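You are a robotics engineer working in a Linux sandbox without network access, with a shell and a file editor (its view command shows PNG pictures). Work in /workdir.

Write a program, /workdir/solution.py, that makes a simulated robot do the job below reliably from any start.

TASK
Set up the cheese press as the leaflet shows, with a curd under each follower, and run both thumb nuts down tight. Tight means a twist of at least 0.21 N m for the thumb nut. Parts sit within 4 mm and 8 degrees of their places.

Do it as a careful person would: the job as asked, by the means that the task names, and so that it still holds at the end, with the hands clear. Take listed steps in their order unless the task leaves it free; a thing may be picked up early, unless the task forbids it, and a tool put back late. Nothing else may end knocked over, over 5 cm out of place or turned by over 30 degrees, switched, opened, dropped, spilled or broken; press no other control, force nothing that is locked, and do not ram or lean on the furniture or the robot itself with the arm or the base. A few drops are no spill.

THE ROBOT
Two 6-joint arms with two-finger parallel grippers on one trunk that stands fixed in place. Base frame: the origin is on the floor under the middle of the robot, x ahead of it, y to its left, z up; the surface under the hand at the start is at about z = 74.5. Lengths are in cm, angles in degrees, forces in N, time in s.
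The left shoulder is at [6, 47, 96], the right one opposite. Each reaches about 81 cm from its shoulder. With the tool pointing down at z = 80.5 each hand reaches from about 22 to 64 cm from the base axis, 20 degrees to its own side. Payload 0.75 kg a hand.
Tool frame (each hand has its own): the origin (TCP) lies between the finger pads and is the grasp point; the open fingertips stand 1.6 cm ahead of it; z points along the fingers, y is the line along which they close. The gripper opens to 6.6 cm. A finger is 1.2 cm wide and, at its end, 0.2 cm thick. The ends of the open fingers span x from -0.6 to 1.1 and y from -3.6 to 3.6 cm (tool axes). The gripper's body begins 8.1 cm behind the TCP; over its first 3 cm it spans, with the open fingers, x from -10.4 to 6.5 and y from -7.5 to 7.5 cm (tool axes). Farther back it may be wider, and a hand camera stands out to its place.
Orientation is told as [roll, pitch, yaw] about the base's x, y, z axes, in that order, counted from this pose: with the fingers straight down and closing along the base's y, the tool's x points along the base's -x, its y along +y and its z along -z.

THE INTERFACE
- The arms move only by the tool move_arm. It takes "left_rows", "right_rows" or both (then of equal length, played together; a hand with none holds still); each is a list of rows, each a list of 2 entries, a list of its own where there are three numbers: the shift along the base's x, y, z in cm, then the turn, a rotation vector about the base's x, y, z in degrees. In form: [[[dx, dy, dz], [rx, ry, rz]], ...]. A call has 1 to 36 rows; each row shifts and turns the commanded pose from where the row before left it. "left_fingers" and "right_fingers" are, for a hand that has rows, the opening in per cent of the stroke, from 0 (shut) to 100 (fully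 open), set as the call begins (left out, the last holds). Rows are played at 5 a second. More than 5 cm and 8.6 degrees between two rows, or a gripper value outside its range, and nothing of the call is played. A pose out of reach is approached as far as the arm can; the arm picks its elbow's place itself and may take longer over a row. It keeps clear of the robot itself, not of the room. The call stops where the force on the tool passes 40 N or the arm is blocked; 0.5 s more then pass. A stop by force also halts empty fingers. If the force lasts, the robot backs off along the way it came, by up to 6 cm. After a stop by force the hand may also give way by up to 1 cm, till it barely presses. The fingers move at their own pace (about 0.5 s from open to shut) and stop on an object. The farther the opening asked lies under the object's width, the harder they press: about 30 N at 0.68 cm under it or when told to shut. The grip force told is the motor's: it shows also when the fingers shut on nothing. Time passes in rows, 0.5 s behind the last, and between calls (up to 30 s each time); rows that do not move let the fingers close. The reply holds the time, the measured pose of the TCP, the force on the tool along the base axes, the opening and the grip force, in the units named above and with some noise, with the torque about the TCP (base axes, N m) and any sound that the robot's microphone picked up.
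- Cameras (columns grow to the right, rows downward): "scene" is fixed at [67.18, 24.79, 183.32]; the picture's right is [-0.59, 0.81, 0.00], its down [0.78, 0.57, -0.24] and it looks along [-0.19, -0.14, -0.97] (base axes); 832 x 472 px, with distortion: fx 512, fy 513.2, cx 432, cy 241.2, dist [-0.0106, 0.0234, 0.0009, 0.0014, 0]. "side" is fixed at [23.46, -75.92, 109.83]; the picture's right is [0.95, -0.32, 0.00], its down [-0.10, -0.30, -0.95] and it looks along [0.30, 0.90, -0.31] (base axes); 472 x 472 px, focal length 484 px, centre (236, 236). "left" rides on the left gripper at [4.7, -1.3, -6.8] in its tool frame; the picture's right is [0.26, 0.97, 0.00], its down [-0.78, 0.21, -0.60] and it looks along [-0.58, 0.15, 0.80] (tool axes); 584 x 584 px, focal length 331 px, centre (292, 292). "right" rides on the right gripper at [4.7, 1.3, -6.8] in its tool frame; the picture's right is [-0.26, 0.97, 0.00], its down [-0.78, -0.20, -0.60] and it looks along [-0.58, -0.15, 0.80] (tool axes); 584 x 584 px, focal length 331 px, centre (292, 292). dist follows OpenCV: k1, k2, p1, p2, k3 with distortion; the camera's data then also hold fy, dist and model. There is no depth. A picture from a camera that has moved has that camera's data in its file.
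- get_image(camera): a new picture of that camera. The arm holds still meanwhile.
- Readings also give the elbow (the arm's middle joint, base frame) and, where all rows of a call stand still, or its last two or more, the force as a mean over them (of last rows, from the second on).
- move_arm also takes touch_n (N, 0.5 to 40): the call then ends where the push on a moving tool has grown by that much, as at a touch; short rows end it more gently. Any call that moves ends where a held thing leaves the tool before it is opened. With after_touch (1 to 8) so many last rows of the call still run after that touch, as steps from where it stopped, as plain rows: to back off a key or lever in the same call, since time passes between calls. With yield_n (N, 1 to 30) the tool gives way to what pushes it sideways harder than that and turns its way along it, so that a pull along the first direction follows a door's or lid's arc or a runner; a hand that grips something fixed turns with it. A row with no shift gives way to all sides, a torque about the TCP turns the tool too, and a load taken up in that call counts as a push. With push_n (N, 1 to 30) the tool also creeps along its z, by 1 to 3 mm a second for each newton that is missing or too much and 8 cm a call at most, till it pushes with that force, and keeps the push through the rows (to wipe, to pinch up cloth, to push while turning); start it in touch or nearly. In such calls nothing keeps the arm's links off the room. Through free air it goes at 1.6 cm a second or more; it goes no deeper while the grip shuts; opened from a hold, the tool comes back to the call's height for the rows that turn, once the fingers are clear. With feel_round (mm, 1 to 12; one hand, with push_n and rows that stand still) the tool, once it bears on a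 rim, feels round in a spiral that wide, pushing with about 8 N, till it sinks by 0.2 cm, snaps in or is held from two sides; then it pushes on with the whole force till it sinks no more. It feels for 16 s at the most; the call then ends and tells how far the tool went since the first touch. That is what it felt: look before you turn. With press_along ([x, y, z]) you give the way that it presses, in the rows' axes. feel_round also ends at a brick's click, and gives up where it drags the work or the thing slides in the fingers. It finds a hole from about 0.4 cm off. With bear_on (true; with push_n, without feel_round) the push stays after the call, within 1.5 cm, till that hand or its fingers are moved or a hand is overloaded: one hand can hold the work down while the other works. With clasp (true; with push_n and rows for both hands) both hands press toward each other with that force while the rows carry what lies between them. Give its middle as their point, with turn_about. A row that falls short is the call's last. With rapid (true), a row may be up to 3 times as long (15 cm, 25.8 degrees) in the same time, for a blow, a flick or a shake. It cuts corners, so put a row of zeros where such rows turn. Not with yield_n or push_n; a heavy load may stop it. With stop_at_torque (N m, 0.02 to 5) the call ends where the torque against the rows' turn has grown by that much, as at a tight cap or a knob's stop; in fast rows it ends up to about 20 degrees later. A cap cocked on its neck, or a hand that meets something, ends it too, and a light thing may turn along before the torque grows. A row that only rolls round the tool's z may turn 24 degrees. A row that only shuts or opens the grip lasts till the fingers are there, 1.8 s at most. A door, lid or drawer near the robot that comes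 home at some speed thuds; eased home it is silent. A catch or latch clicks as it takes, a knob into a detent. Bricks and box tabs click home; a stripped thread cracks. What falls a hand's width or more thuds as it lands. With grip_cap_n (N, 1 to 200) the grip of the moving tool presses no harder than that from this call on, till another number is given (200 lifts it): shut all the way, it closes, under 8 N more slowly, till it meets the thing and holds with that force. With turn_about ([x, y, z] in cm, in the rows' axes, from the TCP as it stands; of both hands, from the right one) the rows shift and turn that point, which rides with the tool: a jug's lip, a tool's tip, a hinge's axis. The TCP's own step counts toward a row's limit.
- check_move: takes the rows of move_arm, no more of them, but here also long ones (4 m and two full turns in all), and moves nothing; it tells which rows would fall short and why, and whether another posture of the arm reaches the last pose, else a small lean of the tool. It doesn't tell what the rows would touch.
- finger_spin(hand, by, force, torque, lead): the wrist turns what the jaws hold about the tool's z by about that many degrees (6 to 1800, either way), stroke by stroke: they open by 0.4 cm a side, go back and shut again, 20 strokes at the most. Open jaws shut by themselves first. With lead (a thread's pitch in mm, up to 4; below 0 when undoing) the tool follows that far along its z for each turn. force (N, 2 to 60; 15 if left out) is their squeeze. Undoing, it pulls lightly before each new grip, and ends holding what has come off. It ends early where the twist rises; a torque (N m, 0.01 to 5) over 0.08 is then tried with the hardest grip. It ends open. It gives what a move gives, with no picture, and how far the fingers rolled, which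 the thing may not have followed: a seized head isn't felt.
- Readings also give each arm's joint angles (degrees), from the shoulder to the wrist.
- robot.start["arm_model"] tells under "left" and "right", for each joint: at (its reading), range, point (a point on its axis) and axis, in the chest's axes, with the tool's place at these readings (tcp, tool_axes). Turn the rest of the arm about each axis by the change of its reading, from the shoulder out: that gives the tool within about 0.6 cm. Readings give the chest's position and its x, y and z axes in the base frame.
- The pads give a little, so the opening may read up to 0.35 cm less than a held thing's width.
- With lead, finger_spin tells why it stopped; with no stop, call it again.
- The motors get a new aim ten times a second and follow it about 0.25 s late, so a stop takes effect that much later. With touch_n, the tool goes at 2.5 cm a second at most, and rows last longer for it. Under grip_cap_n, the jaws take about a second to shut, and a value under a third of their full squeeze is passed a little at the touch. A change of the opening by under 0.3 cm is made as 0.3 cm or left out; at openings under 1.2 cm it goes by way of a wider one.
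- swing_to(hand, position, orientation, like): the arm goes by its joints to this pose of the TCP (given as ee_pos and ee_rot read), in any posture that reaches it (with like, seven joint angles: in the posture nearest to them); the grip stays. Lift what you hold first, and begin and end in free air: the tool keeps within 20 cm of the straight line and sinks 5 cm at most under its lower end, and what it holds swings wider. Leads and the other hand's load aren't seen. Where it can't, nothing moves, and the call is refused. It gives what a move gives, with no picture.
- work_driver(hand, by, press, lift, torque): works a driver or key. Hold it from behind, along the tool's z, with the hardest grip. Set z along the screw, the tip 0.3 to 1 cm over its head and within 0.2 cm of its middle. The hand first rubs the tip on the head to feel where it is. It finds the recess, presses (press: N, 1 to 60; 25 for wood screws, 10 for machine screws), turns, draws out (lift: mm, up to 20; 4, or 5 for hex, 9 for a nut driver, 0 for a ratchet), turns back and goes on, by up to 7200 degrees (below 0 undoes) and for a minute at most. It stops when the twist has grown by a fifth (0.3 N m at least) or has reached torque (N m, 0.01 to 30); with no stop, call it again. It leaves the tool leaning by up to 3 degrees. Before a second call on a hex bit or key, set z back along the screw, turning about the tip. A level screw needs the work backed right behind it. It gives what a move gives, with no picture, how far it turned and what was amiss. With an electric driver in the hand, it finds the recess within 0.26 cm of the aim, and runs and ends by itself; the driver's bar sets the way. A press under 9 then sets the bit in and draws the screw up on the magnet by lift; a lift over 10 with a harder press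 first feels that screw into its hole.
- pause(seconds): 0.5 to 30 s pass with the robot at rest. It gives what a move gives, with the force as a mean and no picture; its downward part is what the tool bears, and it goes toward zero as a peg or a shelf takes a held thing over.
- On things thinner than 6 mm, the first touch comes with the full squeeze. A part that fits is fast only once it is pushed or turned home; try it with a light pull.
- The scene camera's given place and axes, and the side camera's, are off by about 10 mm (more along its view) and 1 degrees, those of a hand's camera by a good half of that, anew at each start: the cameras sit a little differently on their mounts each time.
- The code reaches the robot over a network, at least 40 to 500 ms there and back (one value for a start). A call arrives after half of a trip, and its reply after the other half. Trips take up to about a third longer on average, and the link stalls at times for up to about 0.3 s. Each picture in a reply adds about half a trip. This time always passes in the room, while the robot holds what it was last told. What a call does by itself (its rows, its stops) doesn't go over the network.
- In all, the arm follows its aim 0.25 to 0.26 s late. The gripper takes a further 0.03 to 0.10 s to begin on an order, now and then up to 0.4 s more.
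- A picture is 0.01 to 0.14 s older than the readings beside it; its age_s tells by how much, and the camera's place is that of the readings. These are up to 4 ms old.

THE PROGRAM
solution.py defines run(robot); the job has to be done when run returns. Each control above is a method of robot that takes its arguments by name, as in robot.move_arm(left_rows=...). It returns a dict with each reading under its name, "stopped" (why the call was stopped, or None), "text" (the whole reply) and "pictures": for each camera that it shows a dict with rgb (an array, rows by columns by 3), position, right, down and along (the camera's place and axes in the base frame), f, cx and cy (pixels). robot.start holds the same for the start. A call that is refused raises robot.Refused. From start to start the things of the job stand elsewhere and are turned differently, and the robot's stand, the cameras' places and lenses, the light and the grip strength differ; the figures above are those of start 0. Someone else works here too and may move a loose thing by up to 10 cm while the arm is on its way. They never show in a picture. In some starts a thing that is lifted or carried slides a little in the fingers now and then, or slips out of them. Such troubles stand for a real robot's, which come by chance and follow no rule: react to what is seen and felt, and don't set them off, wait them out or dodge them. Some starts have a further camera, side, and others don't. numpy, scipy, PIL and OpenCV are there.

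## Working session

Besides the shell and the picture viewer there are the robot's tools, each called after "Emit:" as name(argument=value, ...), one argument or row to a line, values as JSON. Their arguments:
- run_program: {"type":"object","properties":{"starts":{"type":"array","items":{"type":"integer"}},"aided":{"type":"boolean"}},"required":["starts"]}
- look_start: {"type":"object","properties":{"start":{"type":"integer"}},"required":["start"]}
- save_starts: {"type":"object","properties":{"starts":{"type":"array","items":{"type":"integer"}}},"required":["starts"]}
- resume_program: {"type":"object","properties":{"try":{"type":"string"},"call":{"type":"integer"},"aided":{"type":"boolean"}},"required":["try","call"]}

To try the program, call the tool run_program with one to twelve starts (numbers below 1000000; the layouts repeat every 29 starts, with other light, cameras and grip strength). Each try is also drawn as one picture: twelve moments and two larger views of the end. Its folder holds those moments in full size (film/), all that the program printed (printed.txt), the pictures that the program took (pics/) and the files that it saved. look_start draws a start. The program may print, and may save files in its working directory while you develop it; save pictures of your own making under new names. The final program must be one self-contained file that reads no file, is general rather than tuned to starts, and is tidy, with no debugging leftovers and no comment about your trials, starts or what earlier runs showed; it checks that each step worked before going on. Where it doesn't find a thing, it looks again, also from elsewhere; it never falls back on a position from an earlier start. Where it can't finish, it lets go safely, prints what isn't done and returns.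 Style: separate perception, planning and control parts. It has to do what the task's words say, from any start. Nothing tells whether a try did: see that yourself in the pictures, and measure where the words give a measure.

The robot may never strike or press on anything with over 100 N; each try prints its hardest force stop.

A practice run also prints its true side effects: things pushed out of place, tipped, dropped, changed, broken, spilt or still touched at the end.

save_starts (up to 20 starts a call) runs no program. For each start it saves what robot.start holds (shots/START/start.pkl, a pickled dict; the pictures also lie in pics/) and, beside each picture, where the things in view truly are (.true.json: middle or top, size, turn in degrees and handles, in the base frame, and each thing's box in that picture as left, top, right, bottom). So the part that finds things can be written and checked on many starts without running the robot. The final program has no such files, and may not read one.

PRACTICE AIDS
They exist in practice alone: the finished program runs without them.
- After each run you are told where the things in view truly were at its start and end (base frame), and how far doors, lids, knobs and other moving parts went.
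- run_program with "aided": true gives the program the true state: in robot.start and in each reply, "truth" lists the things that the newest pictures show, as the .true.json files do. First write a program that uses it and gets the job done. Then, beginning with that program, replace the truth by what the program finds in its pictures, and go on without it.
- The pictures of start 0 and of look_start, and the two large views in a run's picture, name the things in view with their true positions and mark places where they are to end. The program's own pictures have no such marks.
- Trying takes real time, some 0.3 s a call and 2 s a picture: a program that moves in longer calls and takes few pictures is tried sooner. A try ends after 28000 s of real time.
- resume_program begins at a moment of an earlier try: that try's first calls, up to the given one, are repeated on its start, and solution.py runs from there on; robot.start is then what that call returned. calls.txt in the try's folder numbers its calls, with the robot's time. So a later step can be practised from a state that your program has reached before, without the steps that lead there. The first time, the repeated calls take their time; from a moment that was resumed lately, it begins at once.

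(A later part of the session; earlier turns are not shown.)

```bash
cd /workdir; cat src/40_planning.py src/45_base.py
```

```text
# ======================================================================================
# PLANNING: room, grasps, routes and places
# ======================================================================================

class Setback(Exception):
    """A step has not worked; it may work when it is tried again."""


class Scene:
    """The table and the things that stand on it."""

    def __init__(self, table, things):
        self.table, self.things = table, things

    def of(self, kind):
        return [thing for thing in self.things if thing.kind is kind]

    def without(self, *things):
        return Scene(self.table, [thing for thing in self.things if thing not in things])

    def lacks(self):
        """The kinds of part of which some have not been found."""
        return [kind for kind in KINDS if kind is not LEAFLET and len(self.of(kind)) < kind.count]

    def inset(self, points):
        """How far points lie inside the table's edge."""
        return -(points[..., :2] @ self.table.equations[:, :2].T + self.table.equations[:, 2]).max(-1)

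    def clearance(self, points, reach=3.0, floor=TABLE_Z):
        """How far points are from the table and from all things, up to reach."""
        flat = points.reshape(-1, 3)
        room, low, high = np.minimum(flat[:, 2] - floor, reach), flat.min(0), flat.max(0)
        for thing in self.things:
            skin = thing.pose(thing.shape.skin)
            first, last = skin.min(0) - reach, skin.max(0) + reach
            if np.all(first < high) and np.all(last > low):
                near = np.flatnonzero(flat[:, 2] < last[2])
                near = near[np.all((flat[near] > first) & (flat[near] < last), axis=1)]
                room[near] = np.minimum(room[near], thing.distance(flat[near]))
        return room.reshape(points.shape[:-1])

    def crowding(self, tools, opening):
        """A cost for how near the hand comes to anything at these poses; infinite if too near."""
        points, needs = Hand.points(opening)
        share = (self.clearance(np.array([tool(points) for tool in tools])) / needs).min()
        return np.inf if share < 1 else 0.8 * max(0, 2.4 - share) ** 2


def strain(eye, tool):
    """A cost for how awkward a pose is for an arm; infinite out of reach."""
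    q = eye.told_joints(tool)
    if not eye.kinematics.allows(q):
        return np.inf
    excess = vec(55 - q[2], abs(q[3]) - 40, 35 - q[4], q[4] - 105, abs(q[5]) - 110, 180 - tool.tilt)
    return float(np.sum((np.maximum(excess, 0) / (18, 70, 14, 12, 60, 28)) ** 2))


def cheapest(options, surcharge):
    """Of options (cost, value), the best once each value's surcharge has been added."""
    best = np.inf, None
    for cost, value in sorted(options, key=lambda option: option[0]):
        if cost >= best[0]:
            break
        best = min(best, (cost + surcharge(value), value), key=lambda option: option[0])
    return best


class Grip:
    """How the fingers take a kind of part.

    They close along its y at point, where it is width thick, with their tips depth beyond it and
    play to spare. The tool may be pitched about that line and, less safely, be rolled about the
    part's x or take hold one of slides along it. A soft part gives by give.
    """

    def __init__(self, point, depth, width, play, force, pitch, roll=0, step=15, headings=(0,), across=Hand.PAD_X, slides=(0,), give=0.0):
        self.point, self.depth, self.width, self.force, self.give = vec(*point), depth, width, force, give
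        self.opening, self.pad = min(width + play, Hand.OPEN), vec(across, 0, Hand.TIP - depth)
        choices = itertools.product(headings, range(-pitch, pitch + 1, step), range(-roll, roll + 1, 5), slides)
        self.grasps = sorted((Grasp(self, *four) for four in choices), key=lambda grasp: grasp.risk)


class Grasp:
    """One attitude of the tool on a part. Its holds are (cost, the tool's pose in the part's frame)."""

    def __init__(self, grip, heading, pitch, roll, slide):
        R = rotation(X * roll) @ rotation(Z * heading) @ Hand.DOWN @ rotation(Y * pitch)
        self.risk = (roll / 12) ** 2 + (slide / 3) ** 2
        self.hold = Pose(grip.point + X * slide - R @ grip.pad, R)
        overlap = grip.depth + min(0, 0.5 - grip.width / 2 * np.sin(np.radians(abs(roll))))
        self.holds = [(12 * (min(grip.depth, 0.6) - min(overlap - back, 0.6)) ** 2 + abs(back), self.hold.backed(back))
                      for back in np.arange(-0.6, 0.5, 0.15) if 0.05 < overlap - back < grip.depth + 0.01]


GRIPS = {
    BASE: Grip((ROD_X, 0, 10.8), 0.9, 2.0, 1.8, 30, 75, headings=range(0, 360, 15)),
    PAN: Grip((0, 4.36, 0.95), 0.45, 0.2, 1.7, 30, 60, 30, 10, headings=(0, 180)),
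    MOLD: Grip((0, 2.95, 5.1), 0.8, 0.3, 1.8, 20, 45, headings=(0, 180)),
    CURD: Grip((0, 0, 3.1), 0.6, 5.3, 1.3, 3, 60, step=10, give=0.6),
    FOLLOWER: Grip((0, 0, 3.2), 1.2, 2.6, 1.6, 30, 60),
    BAR: Grip((0, 0, 0.8), 0.55, 3.38, 1.2, 30, 50, 45, 10, slides=(0, -2, 2, -4, 4, -6, 6, -7.5, 7.5, -9, 9)),
    SPRING: Grip((0, 0, 1.7), 0.6, 1.9, 1.3, 20, 60),
    NUT: Grip((0, 0, 1.1), 0.7, 3.0, 1.4, 30, 60, headings=(7.5, 22.5, 37.5), across=0),
}
LOOK_BACK, HOVER, RELEASE = 7.0, 3.0, 0.8
NUT_TRAVEL, PITCH, TIGHT = 0.78, 0.125, 0.21


class Seat:
    """Where a part belongs: at an offset from the part in another seat, its host, or from the origin.

    The part meets the first edge entry above that place and is let go drop above it. The tool
    may lean by lean at most.
    """

    def __init__(self, kind, host, offset, entry, drop=0.0, lean=90):
        self.kind, self.host, self.offset, self.entry, self.drop, self.lean = kind, host, offset, entry, drop, lean
        self.part = None

    @property
    def pose(self):
        """The part's level pose there, right under the mouth through which it goes in."""
        place = self.offset if self.host is None else self.host.part.pose @ self.offset
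        return level_pose(place(Z * self.entry) - Z * self.entry, place.yaw)

    def holds(self, thing):
        """Whether a thing sits here; a nut may be anywhere on its thread."""
        pose = self.kind.nearest(thing.pose, self.pose)
        off = self.pose.local(pose(self.kind.shape.middle)) - self.kind.shape.middle
        turn = abs(wrap(pose.yaw - self.pose.yaw)) if self.kind.period == OBLONG else 0
        return norm(off[:2]) < 0.38 and -0.45 - NUT_TRAVEL * (self.kind is NUT) < off[2] < 0.45 and max(pose.tilt, turn) < 6

    def release(self, hold):
        """How high above its place the part is let go, so that the fingers stay off a bare top."""
        lowest = hold(Hand.points(GRIPS[self.kind].width + RELEASE)[0])[:, 2].min()
        return self.drop if self.host else max(0, 0.2 - lowest)


def leaflet_seats(base):
    """The seats of the press in the leaflet's order, the base's own first."""
    def pair(kind, host, x, z, entry, **options):
        return [Seat(kind, host, Pose((end * x, 0, z)), entry, **options) for end in ENDS]

    stand = Seat(BASE, None, base.pose, 0)
    stand.part = base
    pan = Seat(PAN, stand, Pose(Z * DECK), 0.92)
    molds = pair(MOLD, stand, RING_X, DECK + PAN_FLOOR, 0.9)
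    curd_top = MOLD_FLOOR + CURD.shape.height
    curds = [Seat(CURD, mold, Pose(Z * MOLD_FLOOR), MOLD.shape.height - MOLD_FLOOR, drop=3.4) for mold in molds]
    followers = [Seat(FOLLOWER, mold, Pose(Z * curd_top), MOLD.shape.height - curd_top) for mold in molds]
    knob_top = DECK + PAN_FLOOR + curd_top + FOLLOWER.shape.height
    bar, bar_top = Seat(BAR, stand, Pose(Z * knob_top), ROD_TOP - knob_top), knob_top + BAR.shape.height
    springs = pair(SPRING, stand, ROD_X, bar_top, ROD_TOP - bar_top)
    return [stand, pan, *molds, *curds, *followers, bar, *springs, *pair(NUT, stand, ROD_X, ROD_TOP - 0.45, 0.45, lean=6)]


class Take:
    """A way for the arm with this eye to take a thing: hold is the tool's pose in the frame thing.pose @ turn."""

    def __init__(self, cost, eye, thing, turn, hold, risk):
        self.cost, self.eye, self.thing, self.turn, self.hold, self.risk = cost, eye, thing, turn, hold, risk

    @property
    def tool(self):
        return self.thing.pose @ self.turn @ self.hold


def find_takes(scene, eyes, thing, spread=8):
    """For each grasp the best way to take a thing, as far as it costs at most spread more than the best of all."""
    def surcharge(take):
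        way = [take.tool.backed(back) for back in (0, 0.7, 1.5, 3, 5, LOOK_BACK)]
        lifted = way[0].shifted(2 * Z)
        if np.isinf(strain(take.eye, way[0]) + strain(take.eye, way[-1]) + strain(take.eye, lifted)):
            return np.inf
        return scene.without(thing).crowding(way + [lifted], grip.opening) + scene.crowding(way[-1:], Hand.OPEN)

    grip, turns, takes, limit = GRIPS[thing.kind], thing.kind.symmetries(), [], np.inf
    for grasp, eye in itertools.product(grip.grasps, [eye for eye in eyes if norm(thing.middle - eye.kinematics.shoulder) < 88]):
        if grasp.risk < limit:
            costs = [grasp.risk + strain(eye, thing.pose @ turn @ grasp.hold) for turn in turns]
            cost, take = cheapest([(a + b, Take(0, eye, thing, turn, hold, grasp.risk))
                                   for a, turn in zip(costs, turns) for b, hold in grasp.holds if a + b < limit], surcharge)
            if take:
                take.cost, limit = cost, min(limit, cost + spread)
                takes.append(take)
    return [take for take in takes if take.cost < limit]


class Carry:
    """A plan: a take, a seat, and the symmetry turn in which the part goes into it."""

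    def __init__(self, cost, take=None, seat=None, turn=None):
        self.cost, self.take, self.seat, self.turn = cost, take, seat, turn


def plan_direct(scene, takes, seat):
    """The easiest carry that brings a thing straight into a seat."""
    def surcharge(option):
        take, turn = option
        way = [(seat.pose @ turn @ take.hold).shifted(Z * up) for up in np.linspace(seat.release(take.hold), seat.entry + HOVER, 6)]
        away = [way[0].backed(back) for back in (2, 4, LOOK_BACK)]
        if np.isinf(strain(take.eye, way[0]) + strain(take.eye, way[-1]) + strain(take.eye, away[-1])):
            return np.inf
        short_stroke = max(0, take.eye.told_joints(way[0])[5] + 30) / 80 if seat.host and seat.kind is NUT else 0
        return short_stroke + scene.without(take.thing).crowding(way + away, GRIPS[seat.kind].width + RELEASE)

    at_entry, turns = seat.pose.shifted(Z * seat.entry), seat.kind.symmetries(flips=False)
    cost, option = cheapest([(take.cost + (2 * take.risk if seat.host else 0) + 1.5 * strain(take.eye, at_entry @ turn @ take.hold), (take, turn))
                             for take in takes if 180 - take.hold.tilt <= seat.lean for turn in turns], surcharge)
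    return Carry(cost, option[0], seat, option[1]) if option else Carry(cost)


def free_spots(scene, thing):
    """Level poses on the table or on a board where a thing would stand clear of all others."""
    places = np.array([(x, y, TABLE_Z) for x in range(24, 64, 2) for y in range(-50, 51, 2)], float)
    for board in scene.of(BOARD):
        places[board.distance(places + 0.5 * Z) < 0, 2] += BOARD.shape.height
    foot = thing.shape.skin[::len(thing.shape.skin) // 60 + 1] * (1, 1, 0)
    loose, boards = scene.without(thing, *scene.of(BOARD)), Scene(scene.table, scene.of(BOARD))
    for yaw in range(0, OBLONG, 30) if thing.kind.period == OBLONG else (0,):
        feet = places[:, None] + level_pose(0 * Z, yaw)(foot)
        wider = places[:, None] + level_pose(0 * Z, yaw)(foot + unit(foot) * 1.2)
        even = np.ptp(np.sign(boards.clearance(wider * (1, 1, 0) + Z * (TABLE_Z + 0.5))), axis=1) == 0
        room = np.minimum(loose.clearance(feet + 1.2 * Z, 6, -np.inf).min(1), scene.inset(feet).min(1))
        for place, gap in zip(places[even & (room > 2.5)], room[even & (room > 2.5)]):
            yield level_pose(place, yaw), gap


def plan_relay(scene, eyes, takes, seat):
    """A carry to a free spot from which the thing can better be brought into its seat."""
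    def distance(eye, place):
        return norm((place - eye.kinematics.shoulder)[:2])

    takes = sorted(takes, key=lambda take: take.cost)[:20]
    first, thing, options = takes[0].eye, takes[0].thing, []
    second = min(eyes, key=lambda eye: distance(eye, seat.pose.p) - 8 * (eye is first))
    for pose, gap in free_spots(scene, thing):
        near, far = distance(first, pose.p), distance(second, pose.p)
        across = abs(np.sin(np.radians(pose.yaw - azimuth(pose.p - first.kinematics.shoulder)))) * (thing.kind.period == OBLONG)
        cost = (max(0, near - 54) / 7) ** 2 + (max(0, far - 50) / (4 if seat.lean > 20 else 2.5)) ** 2 + (max(0, 42 - min(near, far)) / 6) ** 2
        options.append((cost + 0.3 * (6 - gap) + 0.5 * across + 0.02 * norm(pose.p - thing.middle), pose))
    best, tried = Carry(np.inf), []
    for _, pose in sorted(options, key=lambda option: option[0]):
        if len(tried) >= (4 if best.take else 15):
            break
        if all(norm(pose.p - other.p) > 5 or abs(wrap(pose.yaw - other.yaw)) > 40 for other in tried):
            tried.append(pose)
            carry = plan_direct(scene, takes, Seat(seat.kind, None, pose, 0.5))
            if carry.cost < best.cost:
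                there = Thing(thing.kind, pose)
                later = Scene(scene.table, scene.without(thing).things + [there])
                carry.cost += plan_direct(later, find_takes(later, eyes, there, 3), seat).cost
                best = min(best, carry, key=lambda plan: plan.cost)
    return best


def plan_carry(scene, eyes, choices, seat):
    """The next carry that brings a thing into a seat, or nearer to it. choices: for each thing its takes."""
    best = plan_direct(scene, [take for takes in choices for take in takes], seat)
    for takes in filter(None, choices):
        if best.cost > min(take.cost for take in takes) + 7:
            relay = plan_relay(scene, eyes, takes, seat)
            relay.cost += 5
            best = min(best, relay, key=lambda plan: plan.cost)
    if best.take is None:
        raise Setback(f"no arm can bring a {seat.kind.name} to its place")
    return best


def plan_set_down(scene, take):
    """A carry of a held thing to a free spot near by: upright if that can be, else as it hangs."""
    thing, tried = take.thing, []
    spots = sorted(free_spots(scene, thing), key=lambda spot: norm(spot[0].p - thing.middle) - 2 * spot[1])
    for pose, _ in spots:
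        if len(tried) < 30 and all(norm(pose.p - other.p) > 4 or pose.yaw != other.yaw for other in tried):
            tried.append(pose)
    for pose in tried:
        carry = plan_direct(scene, [take], Seat(thing.kind, None, pose, 0.5))
        if carry.cost < 10:
            return carry
    hanging = Pose(R=thing.pose.R)
    lowest = hanging(np.vstack([thing.shape.skin, take.hold(Hand.points(Hand.OPEN)[0])]))[:, 2].min()
    hanging.p = -hanging(thing.shape.middle) * (1, 1, 0) - lowest * Z
    for pose in tried:
        if np.isfinite(strain(take.eye, level_pose(pose.p) @ hanging @ take.hold)):
            return Carry(0, take, Seat(thing.kind, None, level_pose(pose.p), 0.5), hanging)
    raise Setback(f"there is no room to set the {thing.kind.name} down")


def plan_turning(eyes, nut):
    """The take of a nut on its rod: along the rod, with the pads on two lobes each."""
    hold = Pose(2.05 * Z, rotation(Z * 22.5) @ Hand.DOWN)
    takes = [Take(0, eye, nut, turn, hold, 0) for eye in eyes for turn in NUT.symmetries()]
    for take in takes:
        take.cost = strain(take.eye, take.tool) + strain(take.eye, take.tool.backed(LOOK_BACK))
        take.cost += abs(take.eye.told_joints(take.tool)[5] + 90) / 200
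    best = min(takes, key=lambda take: take.cost)
    if np.isinf(best.cost):
        raise Setback("no arm reaches the thumb nut")
    return best


def span(a, b):
    """How far the hand's farthest parts go between two tool poses, roughly."""
    return max(norm(a.p - b.p), norm(rotation_vector(a.R @ b.R.T)) / 2.2)


def plan_route(scene, eye, start, goal, opening, load=()):
    """Joint readings from start to goal between which the hand and its load pass everything.

    The room that is asked for grows with the distance from both ends, and so does the height.
    """
    points, needs = Hand.points(opening)
    points, needs = np.vstack([points, np.reshape(load, (-1, 3))]), np.r_[needs, np.full(len(load), 0.1)]

    def measure(tools):
        world = np.array([tool(points) for tool in tools])
        return (scene.clearance(world) - needs).min(1), world[..., 2].min(1) - TABLE_Z

    def detours(q):
        tool = eye.tool(q)
        inward = unit((eye.kinematics.shoulder - tool.p) * (1, 1, 0))
        for up, back in ((4, 0), (8, 0), (13, 0), (18, 0), (23, 0), (2, 7), (7, 9), (15, 13)):
            joints = (eye.told_joints(tool.shifted(up * Z + (back + more) * inward)) for more in range(0, 14, 2))
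            yield from itertools.islice(filter(eye.kinematics.allows, joints), 1)

    ends = [eye.tool(start), eye.tool(goal)]
    end_room, end_height = measure(ends)
    stations = [start, goal, *detours(start), *detours(goal)]
    tools = [eye.tool(q) for q in stations]

    @functools.cache
    def shortfall(a, b):
        count = int(span(tools[a], tools[b]) / 1.2) + 2
        way = [eye.tool(q) for q in np.linspace(stations[a], stations[b], count)]
        room, height = measure(way)
        gone = np.array([[tool.p - end.p for end in ends] for tool in way])
        return max((np.minimum((end_room - 0.2 + 0.15 * norm(gone)).min(1), 1.3) - room).max(),
                   0.3 * (np.minimum((end_height - 1.5 + 0.6 * norm(gone[..., :2])).min(1), 8) - height).max())

    ways = [(0, *vias, 1) for count in (0, 1, 2) for vias in itertools.permutations(range(2, len(stations)), count)]
    options = [(sum(span(tools[a], tools[b]) + 3 for a, b in zip(way, way[1:])), way) for way in ways]
    _, way = cheapest(options, lambda way: 150 * max(0, *map(shortfall, way, way[1:])))
    if max(map(shortfall, way, way[1:])) > 0.8:
        raise Setback("there is no free way for the arm")
    return [stations[i] for i in way]


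STATIONS = ((32, 20, 98, 0, 0, 0), (27, 0, 98, 0, -52, 0), (36, 0, 98, 0, 137, 0), (40, 16, 98, 5, -50, 0), (50, 18, 99, 10, -85, 0),
            (50, 22, 99, 28, 50, 10), (57, 27, 98, 10, -10, -15), (59, 40, 98, 8, 60, 0), (55, 54, 99, 3, 90, 10),
            (44, 54, 98, 0, 20, 18), (34, 44, 102, -8, 10, -15), (42, 36, 108, 15, 55, 0), (47, 34, 98, -12, -25, 0))


def survey_poses(kinematics, lap):
    """Tool poses from which an arm's camera sees its half of the table; each lap has others.

    The right arm is half a lap ahead of the left, so that the two stay apart.
    """
    side, dice = np.sign(kinematics.shoulder[1]), np.random.default_rng(lap)
    stations = np.array(STATIONS, float) + (lap > 0) * dice.uniform((-3, -3, 0, 0, -25, -6), (1, 3, 2, 8, 15, 6), (len(STATIONS), 6))
    stations = np.roll(stations * (1, side, 1, 1, side, side), 0 if side > 0 else -7, axis=0)
    return [kinematics.facing(station[:3], *station[3:]) for station in stations]


def rest_pose(kinematics):
    """Where a hand waits, out of the other's way."""
    return kinematics.facing(vec(33, kinematics.shoulder[1], 101))


def base_awkwardness(eyes, poses):
    """For poses of the base, how badly the arms reach its rods and the places of its molds."""
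    places = np.array([pose(np.outer((-ROD_X, ROD_X, -RING_X, RING_X, 0), X)) for pose in poses])
    reach = np.array([norm((places - eye.kinematics.shoulder)[..., :2]) for eye in eyes])
    nuts = reach[..., :2].min(0)
    cost = ((np.maximum(nuts - 49, 0) / 3) ** 2).sum(1) + 100 * (nuts.max(1) > 55.5)
    cost += ((np.maximum(reach[..., 2:] - 52, 0) / 5) ** 2).sum((0, 2))
    return cost + ((np.maximum(reach[..., :2] - 60, 0) / 8) ** 2).sum((0, 2))


def base_goals(scene, eyes, base):
    """Poses on the bare table at which the press can be worked on, the best first."""
    poses = [level_pose((x, y, base.pose.p[2]), base.pose.yaw + turn)
             for x in np.arange(27, 47, 1.0) for y in np.arange(-14, 15, 1.0) for turn in range(-90, 91, 10)]
    cost = base_awkwardness(eyes, poses)
    cost += [0.01 * abs(wrap(pose.yaw - base.pose.yaw)) + 0.02 * norm(pose.p - base.pose.p) for pose in poses]
    order = np.argsort(cost)[:4000]
    rim = BASE.shape.solids[0].rim(0.1, 0.6, 1.0)[0]
    rims = np.array([poses[i](rim) for i in order])
    rest = scene.without(base)
    room = rest.clearance(rims, 5, -np.inf).min(1)
    parts = rest.without(*scene.of(BOARD)).clearance(rims + Z, 5, -np.inf).min(1)
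    covers = [any(np.all(np.abs(poses[i].local(thing.middle))[:2] < (12, 7)) for thing in rest.things) for i in order]
    inset = scene.inset(rims).min(1)
    cost = cost[order] + 0.3 * (5 - parts) ** 2 + np.maximum(2.5 - np.minimum(room, inset), 0) ** 2
    cost[(room < 1.2) | (inset < 1.0) | covers] = np.inf
    return [poses[order[i]] for i in np.argsort(cost) if cost[i] < 100]


def base_way(start, goal, lift, count):
    """Poses of the base from start to goal, lift above them; it turns mostly on the second half."""
    shares = np.linspace(0, 1, count)
    shares = shares ** 2 * (3 - 2 * shares)
    return [Pose(start.toward(goal, share).p + Z * lift, start.toward(goal, share ** 1.5).R) for share in shares]


def plan_base_move(scene, eyes, base):
    """A goal for the base, how high to lift it, and for each arm the tool's pose in the base's frame."""
    rest, grip, tried = scene.without(base), GRIPS[BASE], []
    for goal in base_goals(scene, eyes, base):
        if len(tried) >= 25:
            break
        if any(norm(goal.p - other.p) < 2.5 and abs(wrap(goal.yaw - other.yaw)) < 15 for other in tried):
            continue
        tried.append(goal)
        underside = box_points((-11.7, -6.5, 0), (11.7, 6.5, 0.1), 0.8)
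        underside = np.vstack([underside, underside + 2.4 * Z])
        for lift in (2.5, 4, 5.5, 7, 8.5, 10):
            way = base_way(base.pose, goal, lift, 16)
            if rest.clearance(np.array([pose(underside) for pose in way])).min() > 1.4:
                break
        way = [base.pose, *way[::3], goal]
        plans = []
        for turns in itertools.permutations(BASE.symmetries()):
            cost, tools = two_hands(scene, eyes, base, way, [[turn @ grasp.hold for grasp in grip.grasps] for turn in turns])
            plans.append((cost, tools))
        cost, tools = min(plans, key=lambda plan: plan[0])
        if cost < 16 + len(tried):
            return goal, lift, tools
    raise Setback("the base cannot be brought within reach")


def two_hands(scene, eyes, base, way, choices):
    """The cheapest pair of holds with which both arms can follow the base along a way."""
    def costs(eye, hold):
        for pose in (way[0], way[-1], *way[1:-1]):
            yield strain(eye, pose @ hold)
        for pose in (way[0], way[-1]):
            yield strain(eye, (pose @ hold).backed(LOOK_BACK))

    def worst(eye, hold):
        finite = list(itertools.takewhile(np.isfinite, costs(eye, hold)))
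        return max(finite) if len(finite) == len(way) + 2 else np.inf

    def surcharge(pair):
        if min(Hand.SHAPE.distance(pair[0].local(pair[1].backed(back)(Hand.BODY))).min() for back in (-LOOK_BACK, 0, LOOK_BACK)) < 3:
            return np.inf
        ends = [(way[0] @ hold).backed(back) for hold in pair for back in (0, 2, 4, LOOK_BACK)]
        along = [pose @ hold for pose in way for hold in pair]
        return scene.crowding(ends, GRIPS[BASE].opening) + scene.without(base).crowding(along, GRIPS[BASE].opening)

    options = [sorted(((worst(eye, hold), hold) for hold in holds), key=lambda option: option[0])[:15] for eye, holds in zip(eyes, choices)]
    return cheapest([(a[0] + b[0], (a[1], b[1])) for a, b in itertools.product(*options)], surcharge)
```

```bash
cd /workdir; cat src/25_fit.py src/30_search.py
```

```text
class Thing:
    """A part of some kind at a pose."""

    def __init__(self, kind, pose):
        self.kind, self.shape, self.pose = kind, kind.shape, pose

    @property
    def middle(self):
        return self.pose(self.shape.middle)

    def distance(self, points):
        return self.shape.distance(self.pose.local(points))

    def hides(self, eye, points):
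        """Which points lie behind this thing for the eye."""
        rays = unit(eye - points)
        passing = np.einsum("ni,ni->n", self.middle - points, rays)
        near = np.flatnonzero(norm(points + np.maximum(passing, 0)[:, None] * rays - self.middle) < self.shape.radius)
        hidden = np.zeros(len(points), bool)
        if len(near):
            first = np.maximum(passing[near] - self.shape.radius, 0.12)
            last = np.minimum(passing[near] + self.shape.radius, norm(eye - points[near]))
            steps = first[:, None] + np.maximum(last - first, 0)[:, None] * np.linspace(0, 1, 28) ** 1.5
            hidden[near] = self.distance(points[near, None] + steps[..., None] * rays[near, None]).min(1) < -0.025
        return hidden


def visible_edges(view, thing, others):
    """The thing's edge points and tangents, in its own frame, that the view shows."""
    points, tangents = thing.shape.edges(thing.pose.local(view.camera.p))
    world = thing.pose(points)
    keep = np.flatnonzero(view.shows(world))
    for blocker in [thing, *others]:
        keep = keep[~blocker.hides(view.camera.p, world[keep])]
    return points[keep], tangents[keep]


def find_edges(view, pixels, tangents, reach):
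    """For each pixel, how far along its normal the likeliest edge lies, and how clear it is (0 to 1)."""
    normals = tangents[:, ::-1] * [1, -1]
    offsets = np.arange(-int(2 * reach) - 2, int(2 * reach) + 3)
    line = pixels[:, None] + offsets[:, None] * normals[:, None]
    places = np.concatenate([line + along * tangents[:, None] for along in (-1.3, 0, 1.3)]).astype(np.float32)
    colours = cv2.remap(view.rgb, places, None, cv2.INTER_LINEAR, borderMode=cv2.BORDER_REPLICATE)
    colours = colours.reshape(3, len(pixels), -1, 3).mean(0, dtype=np.float32)
    slope = norm(colours[:, 2:] - colours[:, :-2])
    before, here, after = slope[:, :-2], slope[:, 1:-1], slope[:, 2:]
    places = offsets[2:-2] + 0.5 * (after - before) / np.maximum(2 * here - before - after, 1e-3)
    clear = np.where((here >= before) & (here >= after), here ** 2 / (here ** 2 + 35.0 ** 2), 0)
    best = np.argmax(clear * np.exp(-0.5 * (np.clip(places, -50, 50) / reach) ** 2), axis=1)
    rows = np.arange(len(pixels))
    return np.where(clear[rows, best] > 0, places[rows, best], 0), clear[rows, best], normals


COMPASS = np.array([rotation(Z * yaw) @ X for yaw in range(0, 180, 30)])


class Guess:
    """A pose that is expected, and how far a point of the part, the pivot, may shift and turn from it along some axes."""

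    def __init__(self, pose, shift, turn, pivot, axes=np.eye(3)):
        self.pose, self.pivot, self.doubt = pose, pivot, 2 * np.max(shift)
        self.scale = np.kron(np.eye(2), axes.T) / np.r_[np.ones(3) * shift, np.ones(3) * turn][:, None]

    @classmethod
    def resting(cls, thing, doubt):
        """For a thing that stands where it was seen or put, give or take doubt."""
        turn = min(np.degrees(doubt / 2 / thing.shape.radius), 4)
        tilt = 0.25 if thing.kind is BASE else min(turn, 2)
        return cls(thing.pose, (doubt / 2, doubt / 2, min(doubt / 2, 0.15)), (tilt, tilt, turn), thing.shape.middle)

    @classmethod
    def held(cls, thing, tool):
        """For a thing between the pads, along which it may slide and turn."""
        return cls(thing.pose, (0.15, 0.08, 0.15), (1.5, 2, 1), thing.pose.local(tool.p), tool.R)

    def departure(self, pose):
        return self.scale @ np.r_[pose(self.pivot) - self.pose(self.pivot), rotation_vector(pose.R @ self.pose.R.T)]

    def surprise(self, pose):
        """How much more support a pose needs than the expected one."""
        return min(0.03 * np.log1p(self.departure(pose) ** 2).sum(), 0.28)


def fit(kind, pose, views, others=(), doubt=0.8, guess=None):
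    """Moves a part until its edges lie on those of the pictures.

    doubt is how far off it may be at first. Returns the pose and its support: the share of its
    edges that the pictures bear out, for the direction of edges where that is least. With a
    guess, which draws the part toward it, a direction without any edges does not count.
    """
    shape = kind.shape
    prior = guess or Guess(pose, 2 * doubt + 0.4, np.degrees((2 * doubt + 0.4) / shape.radius), shape.middle)
    reaches = np.geomspace(doubt, 0.03, 4 + int(2.2 * np.log2(doubt / 0.03)))
    for step, reach in enumerate(reaches):
        if step % 4 == 0:
            seen = [(view, *visible_edges(view, Thing(kind, pose), others)) for view in views]
            seen = [entry for entry in seen if len(entry[1]) > 3]
        if not seen:
            return pose, 0.0
        pivot, slopes, misses, weights, agree = pose(prior.pivot), [], [], [], []
        for view, points, tangents in seen:
            world = pose(points)
            pixels, *nudged = view.project(world + 0.01 * np.r_[[0 * X], np.eye(3)][:, None])
            gradient = (np.stack(nudged, -1) - pixels[..., None]) / 0.01
            pixels_per_cm = view.f[0] / np.median(norm(world - view.camera.p))
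            width = np.clip(reach * pixels_per_cm, 1.0, 14)
            miss, clear, normals = find_edges(view, pixels, unit(np.einsum("nij,nj->ni", gradient, tangents @ pose.R.T)), width)
            push = np.einsum("ni,nij->nj", normals, gradient)
            slopes.append(np.c_[push, np.radians(np.cross(world - pivot, push))] / width)
            misses.append(miss / width)
            weights.append(clear)
            agree.append(clear * np.exp(-0.5 * (miss / max(1.2, 0.04 * pixels_per_cm)) ** 2))
        slopes, misses, weights, agree = np.vstack(slopes), *map(np.concatenate, (misses, weights, agree))
        stiffness, change = (1 + len(misses) / 25) * prior.scale.T, np.zeros(6)
        for _ in range(3):
            trust = weights / (1 + ((misses - slopes @ change) / 0.7) ** 2) ** 2
            change = np.linalg.solve((slopes.T * trust) @ slopes + stiffness @ prior.scale,
                                     slopes.T @ (trust * misses) - stiffness @ prior.departure(pose))
        pose = pose.turned(change[3:], pivot).shifted(change[:3])
    ways, unseen = (unit(slopes[:, :3]) @ COMPASS.T) ** 4, 0.02 * len(agree) + 2
    return pose, ((agree @ ways + unseen * agree.mean() * bool(guess)) / (ways.sum(0) + unseen)).min()


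def tone(rgb):
    """Colours as red over green, green over blue and brightness, all as logarithms."""
    return np.log(rgb.astype(np.float32) + 8) @ np.float32([[1, 0, 1 / 3], [-1, 1, 1 / 3], [0, -1, 1 / 3]])


def trust_map(view):
    """For each pixel, how well it shows the table: 0 behind the fingers and far away."""
    pixels = np.stack(np.meshgrid(*[(np.arange(73) + 0.5) * side / 73 for side in view.size]), -1).reshape(-1, 2)
    rays = unit(np.c_[(pixels - view.centre) / view.f, np.ones(len(pixels))]) @ view.camera.R.T
    trust = np.clip(2.5 * (-rays[:, 2] - 0.4), 0, 1) * ~view.behind_fingers(view.camera.p + 30 * rays)
    trust = cv2.erode(np.float32(trust).reshape(73, 73), np.ones((3, 3)))
    return cv2.resize(trust, view.rgb.shape[1::-1])


class Relief:
    """The edges and tones of many views, gathered in layers of cells over the table.

    Only what truly lies in a cell looks alike from all sides, so only that adds up there.
    """

    CELL, LAYER, LAYERS = 0.25, 0.5, 17
    CORNER, SIZE = vec(16, -68, TABLE_Z), (264, 544)

    def __init__(self, views):
        sums = np.zeros((self.LAYERS, *self.SIZE[::-1], 6), np.float32)
        for view in views:
            image = np.dstack([cv2.GaussianBlur(view.rgb.astype(np.float32), (0, 0), 1.1), trust_map(view)])
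            for k, layer in enumerate(sums):
                flat = view.flatten(image, self.CORNER + Z * k * self.LAYER, self.CELL, self.SIZE)
                trust = cv2.erode(flat[..., 3], np.ones((3, 3)))
                left, top, width, height = cv2.boundingRect(np.uint8(trust > 0))
                if width > 2 and height > 2:
                    window = np.s_[top:top + height, left:left + width]
                    layer[window] += self.evidence(flat[window][..., :3]) * trust[window][..., None]
        self.seen = sums[2, ..., 5].copy()
        self.tones = sums[..., 2:5] / (sums[..., 5:] + 1e-6)
        self.edges = np.array([[cv2.GaussianBlur(layer[..., i] / (layer[..., 5] + 0.7), (0, 0), 0.7) for i in (0, 1)] for layer in sums])

    @staticmethod
    def evidence(rgb):
        """For each cell: its edge as cosine and sine of twice its direction, its tone, and 1."""
        seamless = cv2.morphologyEx(rgb, cv2.MORPH_CLOSE, np.ones((3, 3)))
        dx, dy = (cv2.Sobel(seamless, -1, *order, scale=0.25) for order in ((1, 0), (0, 1)))
        xx, yy, xy = (np.einsum("...c,...c->...", a, b) for a, b in ((dx, dx), (dy, dy), (dx, dy)))
        strength = xx + yy + 25.0 ** 2
        return np.dstack([(yy - xx) / strength, -2 * xy / strength, tone(rgb), np.ones_like(xx)])

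    def table(self):
        """The outline of the table's top, as far as its tone is seen."""
        tones, seen = cv2.blur(self.tones[0], (7, 7)), self.seen > 0.7
        usual = np.median(tones[seen & (tones[..., 0] > np.median(tones[seen][:, 0]))], axis=0)
        alike = cv2.morphologyEx(np.uint8(seen & (norm((tones - usual) / (0.17, 0.22, 0.6)) < 1)), cv2.MORPH_OPEN, np.ones((9, 9)))
        _, patch_of, sizes, _ = cv2.connectedComponentsWithStats(alike)
        large = sizes[:, cv2.CC_STAT_AREA] > 0.25 * sizes[1:, cv2.CC_STAT_AREA].max()
        return ConvexHull(np.argwhere(large[patch_of] & (alike > 0))[:, ::-1] * self.CELL + self.CORNER[:2])

    def outline_scores(self, kind, pose):
        """For each cell, how well the edges agree with a part at pose, shifted there.

        Edges along it and across it must both agree, so that the table's seams cannot pass for a part.
        """
        eye = Z * (TABLE_Z + 200)
        points, tangents = kind.shape.edges(pose.local(eye))
        points, tangents = pose(points), tangents @ pose.R.T
        keep = np.flatnonzero(~Thing(kind, pose).hides(eye, points) & (points[:, 2] < TABLE_Z + self.LAYER * (self.LAYERS - 1)))
        cells = np.rint((points - Z * TABLE_Z) / (self.CELL, self.CELL, self.LAYER)).astype(int)
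        lengthwise = np.abs(tangents[keep] @ pose.R[:, 0]) > 0.7
        (width, height), scores = self.SIZE, np.zeros((2, *self.SIZE[::-1]), np.float32)
        for score, group in zip(scores, (keep[lengthwise], keep[~lengthwise])):
            group = group[::len(group) // 45 + 1]
            for (i, j, k), (x, y, _) in zip(cells[group], tangents[group].tolist()):
                edges = self.edges[max(k, 0), :, max(j, 0):height + min(j, 0), max(i, 0):width + min(i, 0)]
                score[max(-j, 0):height + min(-j, 0), max(-i, 0):width + min(-i, 0)] += (x * x - y * y) * edges[0] + 2 * x * y * edges[1]
            score /= len(group) + 1
        return 0.75 * scores.min(0) + 0.25 * scores.max(0)

    def darkness(self, kind, pose, layer):
        """For each cell, how much darker than its surroundings a part at pose would be there."""
        cells = np.int32(np.rint(pose(kind.shape.skin)[:, :2] / self.CELL))
        half = np.abs(cells).max() + 7
        inside = cv2.fillConvexPoly(np.zeros((2 * half + 1,) * 2, np.float32), cv2.convexHull(cells + half), 1)
        round_it = cv2.dilate(inside, np.ones((13, 13))) - cv2.dilate(inside, np.ones((3, 3)))
        return cv2.filter2D(self.tones[layer, ..., 2], -1, round_it / round_it.sum() - inside / inside.sum())

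    def proposals(self, kind, known):
        """Poses for a part of this kind at different places, away from the known things, the likeliest first."""
        taken = np.zeros(self.SIZE[::-1], np.uint8)
        for thing in known:
            if thing.kind is not BOARD or kind is BOARD:
                cells = (thing.pose(thing.shape.skin) - self.CORNER)[:, :2] / self.CELL
                cv2.fillConvexPoly(taken, cv2.convexHull(np.int32(cells)), 1)
        barred = cv2.dilate(taken, np.ones((7, 7))) + 0.15 * np.maximum(2 - self.seen, 0)
        best, which = np.full(taken.shape, -9, np.float32), np.zeros(taken.shape, int)
        poses, penalties = kind.resting_poses(), {}
        for k, pose in enumerate(poses):
            layer = int((pose(kind.core)[2] - TABLE_Z) / self.LAYER + 0.5)
            if layer not in penalties:
                misses = norm((cv2.blur(self.tones[layer], (5, 5)) - np.float32(kind.tone)) / np.float32(kind.spread))
                penalties[layer] = 0.02 * np.minimum(misses, 5) ** 2 + barred
            scores = self.outline_scores(kind, pose) - penalties[layer] - 0.03 * (pose.tilt > 10)
            if kind in (BAR, SPRING, NUT):
                scores += 0.6 * np.minimum(self.darkness(kind, pose, layer), 0.5)
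            which[scores > best] = k
            best = np.maximum(best, scores)
        while True:
            _, score, _, cell = cv2.minMaxLoc(best)
            if score < -0.1:
                return
            yield poses[which[cell[::-1]]].shifted(self.CORNER * (1, 1, 0) + self.CELL * vec(*cell, 0))
            cv2.circle(best, cell, 8, -9, -1)


GLIMPSED, SEEN, SURE = 0.2, 0.3, 0.45


def best_views(views, thing, count=6):
    """The views that show most of a thing from nearest."""
    points = thing.pose(thing.shape.skin[::len(thing.shape.skin) // 25 + 1])
    worth = [view.shows(points).mean() / norm(view.camera.p - thing.middle) for view in views]
    return [views[i] for i in np.argsort(worth)[::-1][:count] if worth[i] > 0.3 * max(worth)]


def polish(kind, pose, views, others, doubt=0.6, patience=10, guess=None):
    """Fits a part from a pose and from many round it, since edges that lie close can mislead a fit."""
    def worth(entry):
        return entry[1] - (guess.surprise(entry[0]) if guess else 0)

    best = fit(kind, pose, views, others, doubt, guess)
    x, y, z = extent = np.ptp(kind.shape.skin, axis=0)
    turn, shift = np.minimum(16, 100 / vec(max(y, z), max(x, z), max(x, y))), np.where(extent >= extent.max(), 0.7, 0.35)
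    dice, idle = np.random.default_rng(len(views)), 0
    while idle < (patience if best[1] > 0.62 else 2.5 * patience):
        change = dice.normal(0, [*shift, *turn]) * (dice.random(6) < 0.55) * (0.4 if guess else 1.2)
        start = best[0] @ Pose(change[:3]).turned(change[3:], kind.shape.middle)
        trial = fit(kind, start, views, others, 0.15 if guess else 0.5, guess)
        idle = 0 if worth(trial) > worth(best) + 0.02 else idle + 1
        best = max(best, trial, key=worth)
    return best


def straighten(kind, pose, support, views, others):
    """Stands a fitted part level, unless the views clearly tell of a tilt."""
    middle = kind.shape.middle
    if pose.tilt < 15:
        R = swing(pose.axis, Z) @ pose.R
        guess = Guess(Pose(pose(middle) - R @ middle, R), 0.5, (0.2, 0.2, 8), middle)
        straight = polish(kind, guess.pose, views, others, 0.4, 2, guess)
        if straight[1] > support - 0.05:
            return straight[0], min(straight[1], support)
    return pose, support


def plausible(thing, known):
    """Whether a thing rests on the table or on another without cutting into any."""
    skin = thing.pose(thing.shape.skin)
    gaps = [skin[:, 2].min() - TABLE_Z]
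    gaps += [min(other.distance(skin).min(), thing.distance(other.pose(other.shape.skin)).min()) for other in known]
    return -0.45 < min(gaps) < (1.2 if thing.kind is BAR else 0.7)


def other_ways(kind, pose):
    """Other poses in which a part may lie at the same place."""
    middle = pose(kind.shape.middle)
    if kind.period < OBLONG:
        return [Pose(middle - R @ kind.shape.middle, R) for R in kind.attitudes()]
    leans = np.minimum(22, 140 / np.ptp(kind.shape.skin, axis=0)[[1, 0, 2]])
    poses = [level_pose(pose.p, pose.yaw) @ Pose().turned(leans * (a, b, 0), kind.shape.middle)
             for a in (-1, 0, 1) for b in (-1, 0, 1)]
    return [pose.shifted(Z * (TABLE_Z + lift - pose(kind.shape.skin)[:, 2].min())) for pose in poses for lift in (0, 0.9)]


def identify(kind, pose, views, known):
    """The thing of this kind that fits the views best near a pose, however it is turned there."""
    thing, loose = Thing(kind, pose), kind not in (BASE, BOARD, LEAFLET)
    views = best_views(views, thing)
    fits = [fit(kind, pose, views, known, 0.7)]
    if loose and fits[0][1] < SURE:
        fits += [fit(kind, way, views, known, 0.7) for way in other_ways(kind, pose)]
    pose, support = max(fits, key=lambda entry: entry[1])
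    thing.pose, thing.support = polish(kind, pose, views, known, patience=8 if loose and support > 0.2 else 2)
    if loose and thing.support > SEEN:
        pose, thing.support = straighten(kind, kind.squared(thing.pose), thing.support, views, known)
        thing.pose = kind.squared(pose)
    return thing if thing.support > SEEN and len(views) > 1 and plausible(thing, known) else None


def search(kind, count, views, relief, known):
    """Up to count things of a kind that the views show apart from the known ones."""
    found = []
    for pose in itertools.islice(relief.proposals(kind, known), count + 7):
        sure = [thing for thing in found if thing.support > SURE]
        if len(sure) >= count:
            break
        if all(thing.distance(pose(kind.shape.middle)) > 1 for thing in sure):
            found += filter(None, [identify(kind, pose, views, known)])
        found.sort(key=lambda thing: -thing.support)
        found = [a for k, a in enumerate(found) if all(norm(a.middle - b.middle) > a.shape.radius for b in found[:k])]
    return found[:count]


def fittings(boards, bar):
    """What is fixed on the boards: the rests on the one by the bar, pins on the other."""
    boards = sorted(boards, key=lambda board: norm(board.middle - bar.middle))
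    return [Thing(kind, BOARD.nearest(board.pose, level_pose(0 * Z, -90))) for kind, board in zip((RESTS, PINS), boards)]


def refit(thing, guess, views, others, need):
    """Measures a known thing anew and tells whether it finds the support that it needs."""
    kind = thing.kind
    fits = [polish(kind, guess.pose, views, others, guess.doubt, 3, guess)]
    pose = kind.nearest(polish(kind, guess.pose, views, others, 0.7, 3)[0], guess.pose)
    fits.append(fit(kind, pose, views, others, 0.05, Guess(pose, 0.1, 1, guess.pivot)))
    pose, thing.support = max(fits, key=lambda entry: entry[1] - guess.surprise(entry[0]))
    if thing.support > need:
        thing.pose = pose
    return thing.support > need


def confirm(thing, views, things, need=SEEN):
    """Whether a thing is about where it was."""
    others = [other for other in things if other is not thing]
    return refit(thing, Guess.resting(thing, 0.6), best_views(views, thing), others, need)


def find_base_again(base, views, relief, things):
    """Measures the base, wherever it is now, and returns where it was."""
    before = base.pose
    if not confirm(base, views, things):
        for found in search(BASE, 1, views, relief, []):
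            base.pose = BASE.nearest(found.pose, before)
    return before


def review(scene, seats, views, relief):
    """Brings the parts in the scene and in the seats up to date with the views."""
    seated = [seat.part for seat in seats]
    for thing in [thing for thing in scene.things if thing.kind in KINDS[3:] and thing not in seated]:
        if not confirm(thing, views, scene.things, SURE):
            scene.things.remove(thing)
    for seat in seats[1:]:
        if seat.part and confirm(seat.part, views, scene.things, SURE) and not seat.holds(seat.part):
            seat.part = None
    for kind in scene.lacks():
        scene.things += search(kind, kind.count - len(scene.of(kind)), views, relief, scene.things)
    for seat in [seat for seat in seats if not seat.part]:
        if not seat.host.part:
            break
        there = Thing(seat.kind, seat.pose)
        if seat.kind in scene.lacks() and confirm(there, views, scene.things, SURE):
            scene.things.append(there)
        seat.part = next(filter(seat.holds, scene.of(seat.kind)), None)
```

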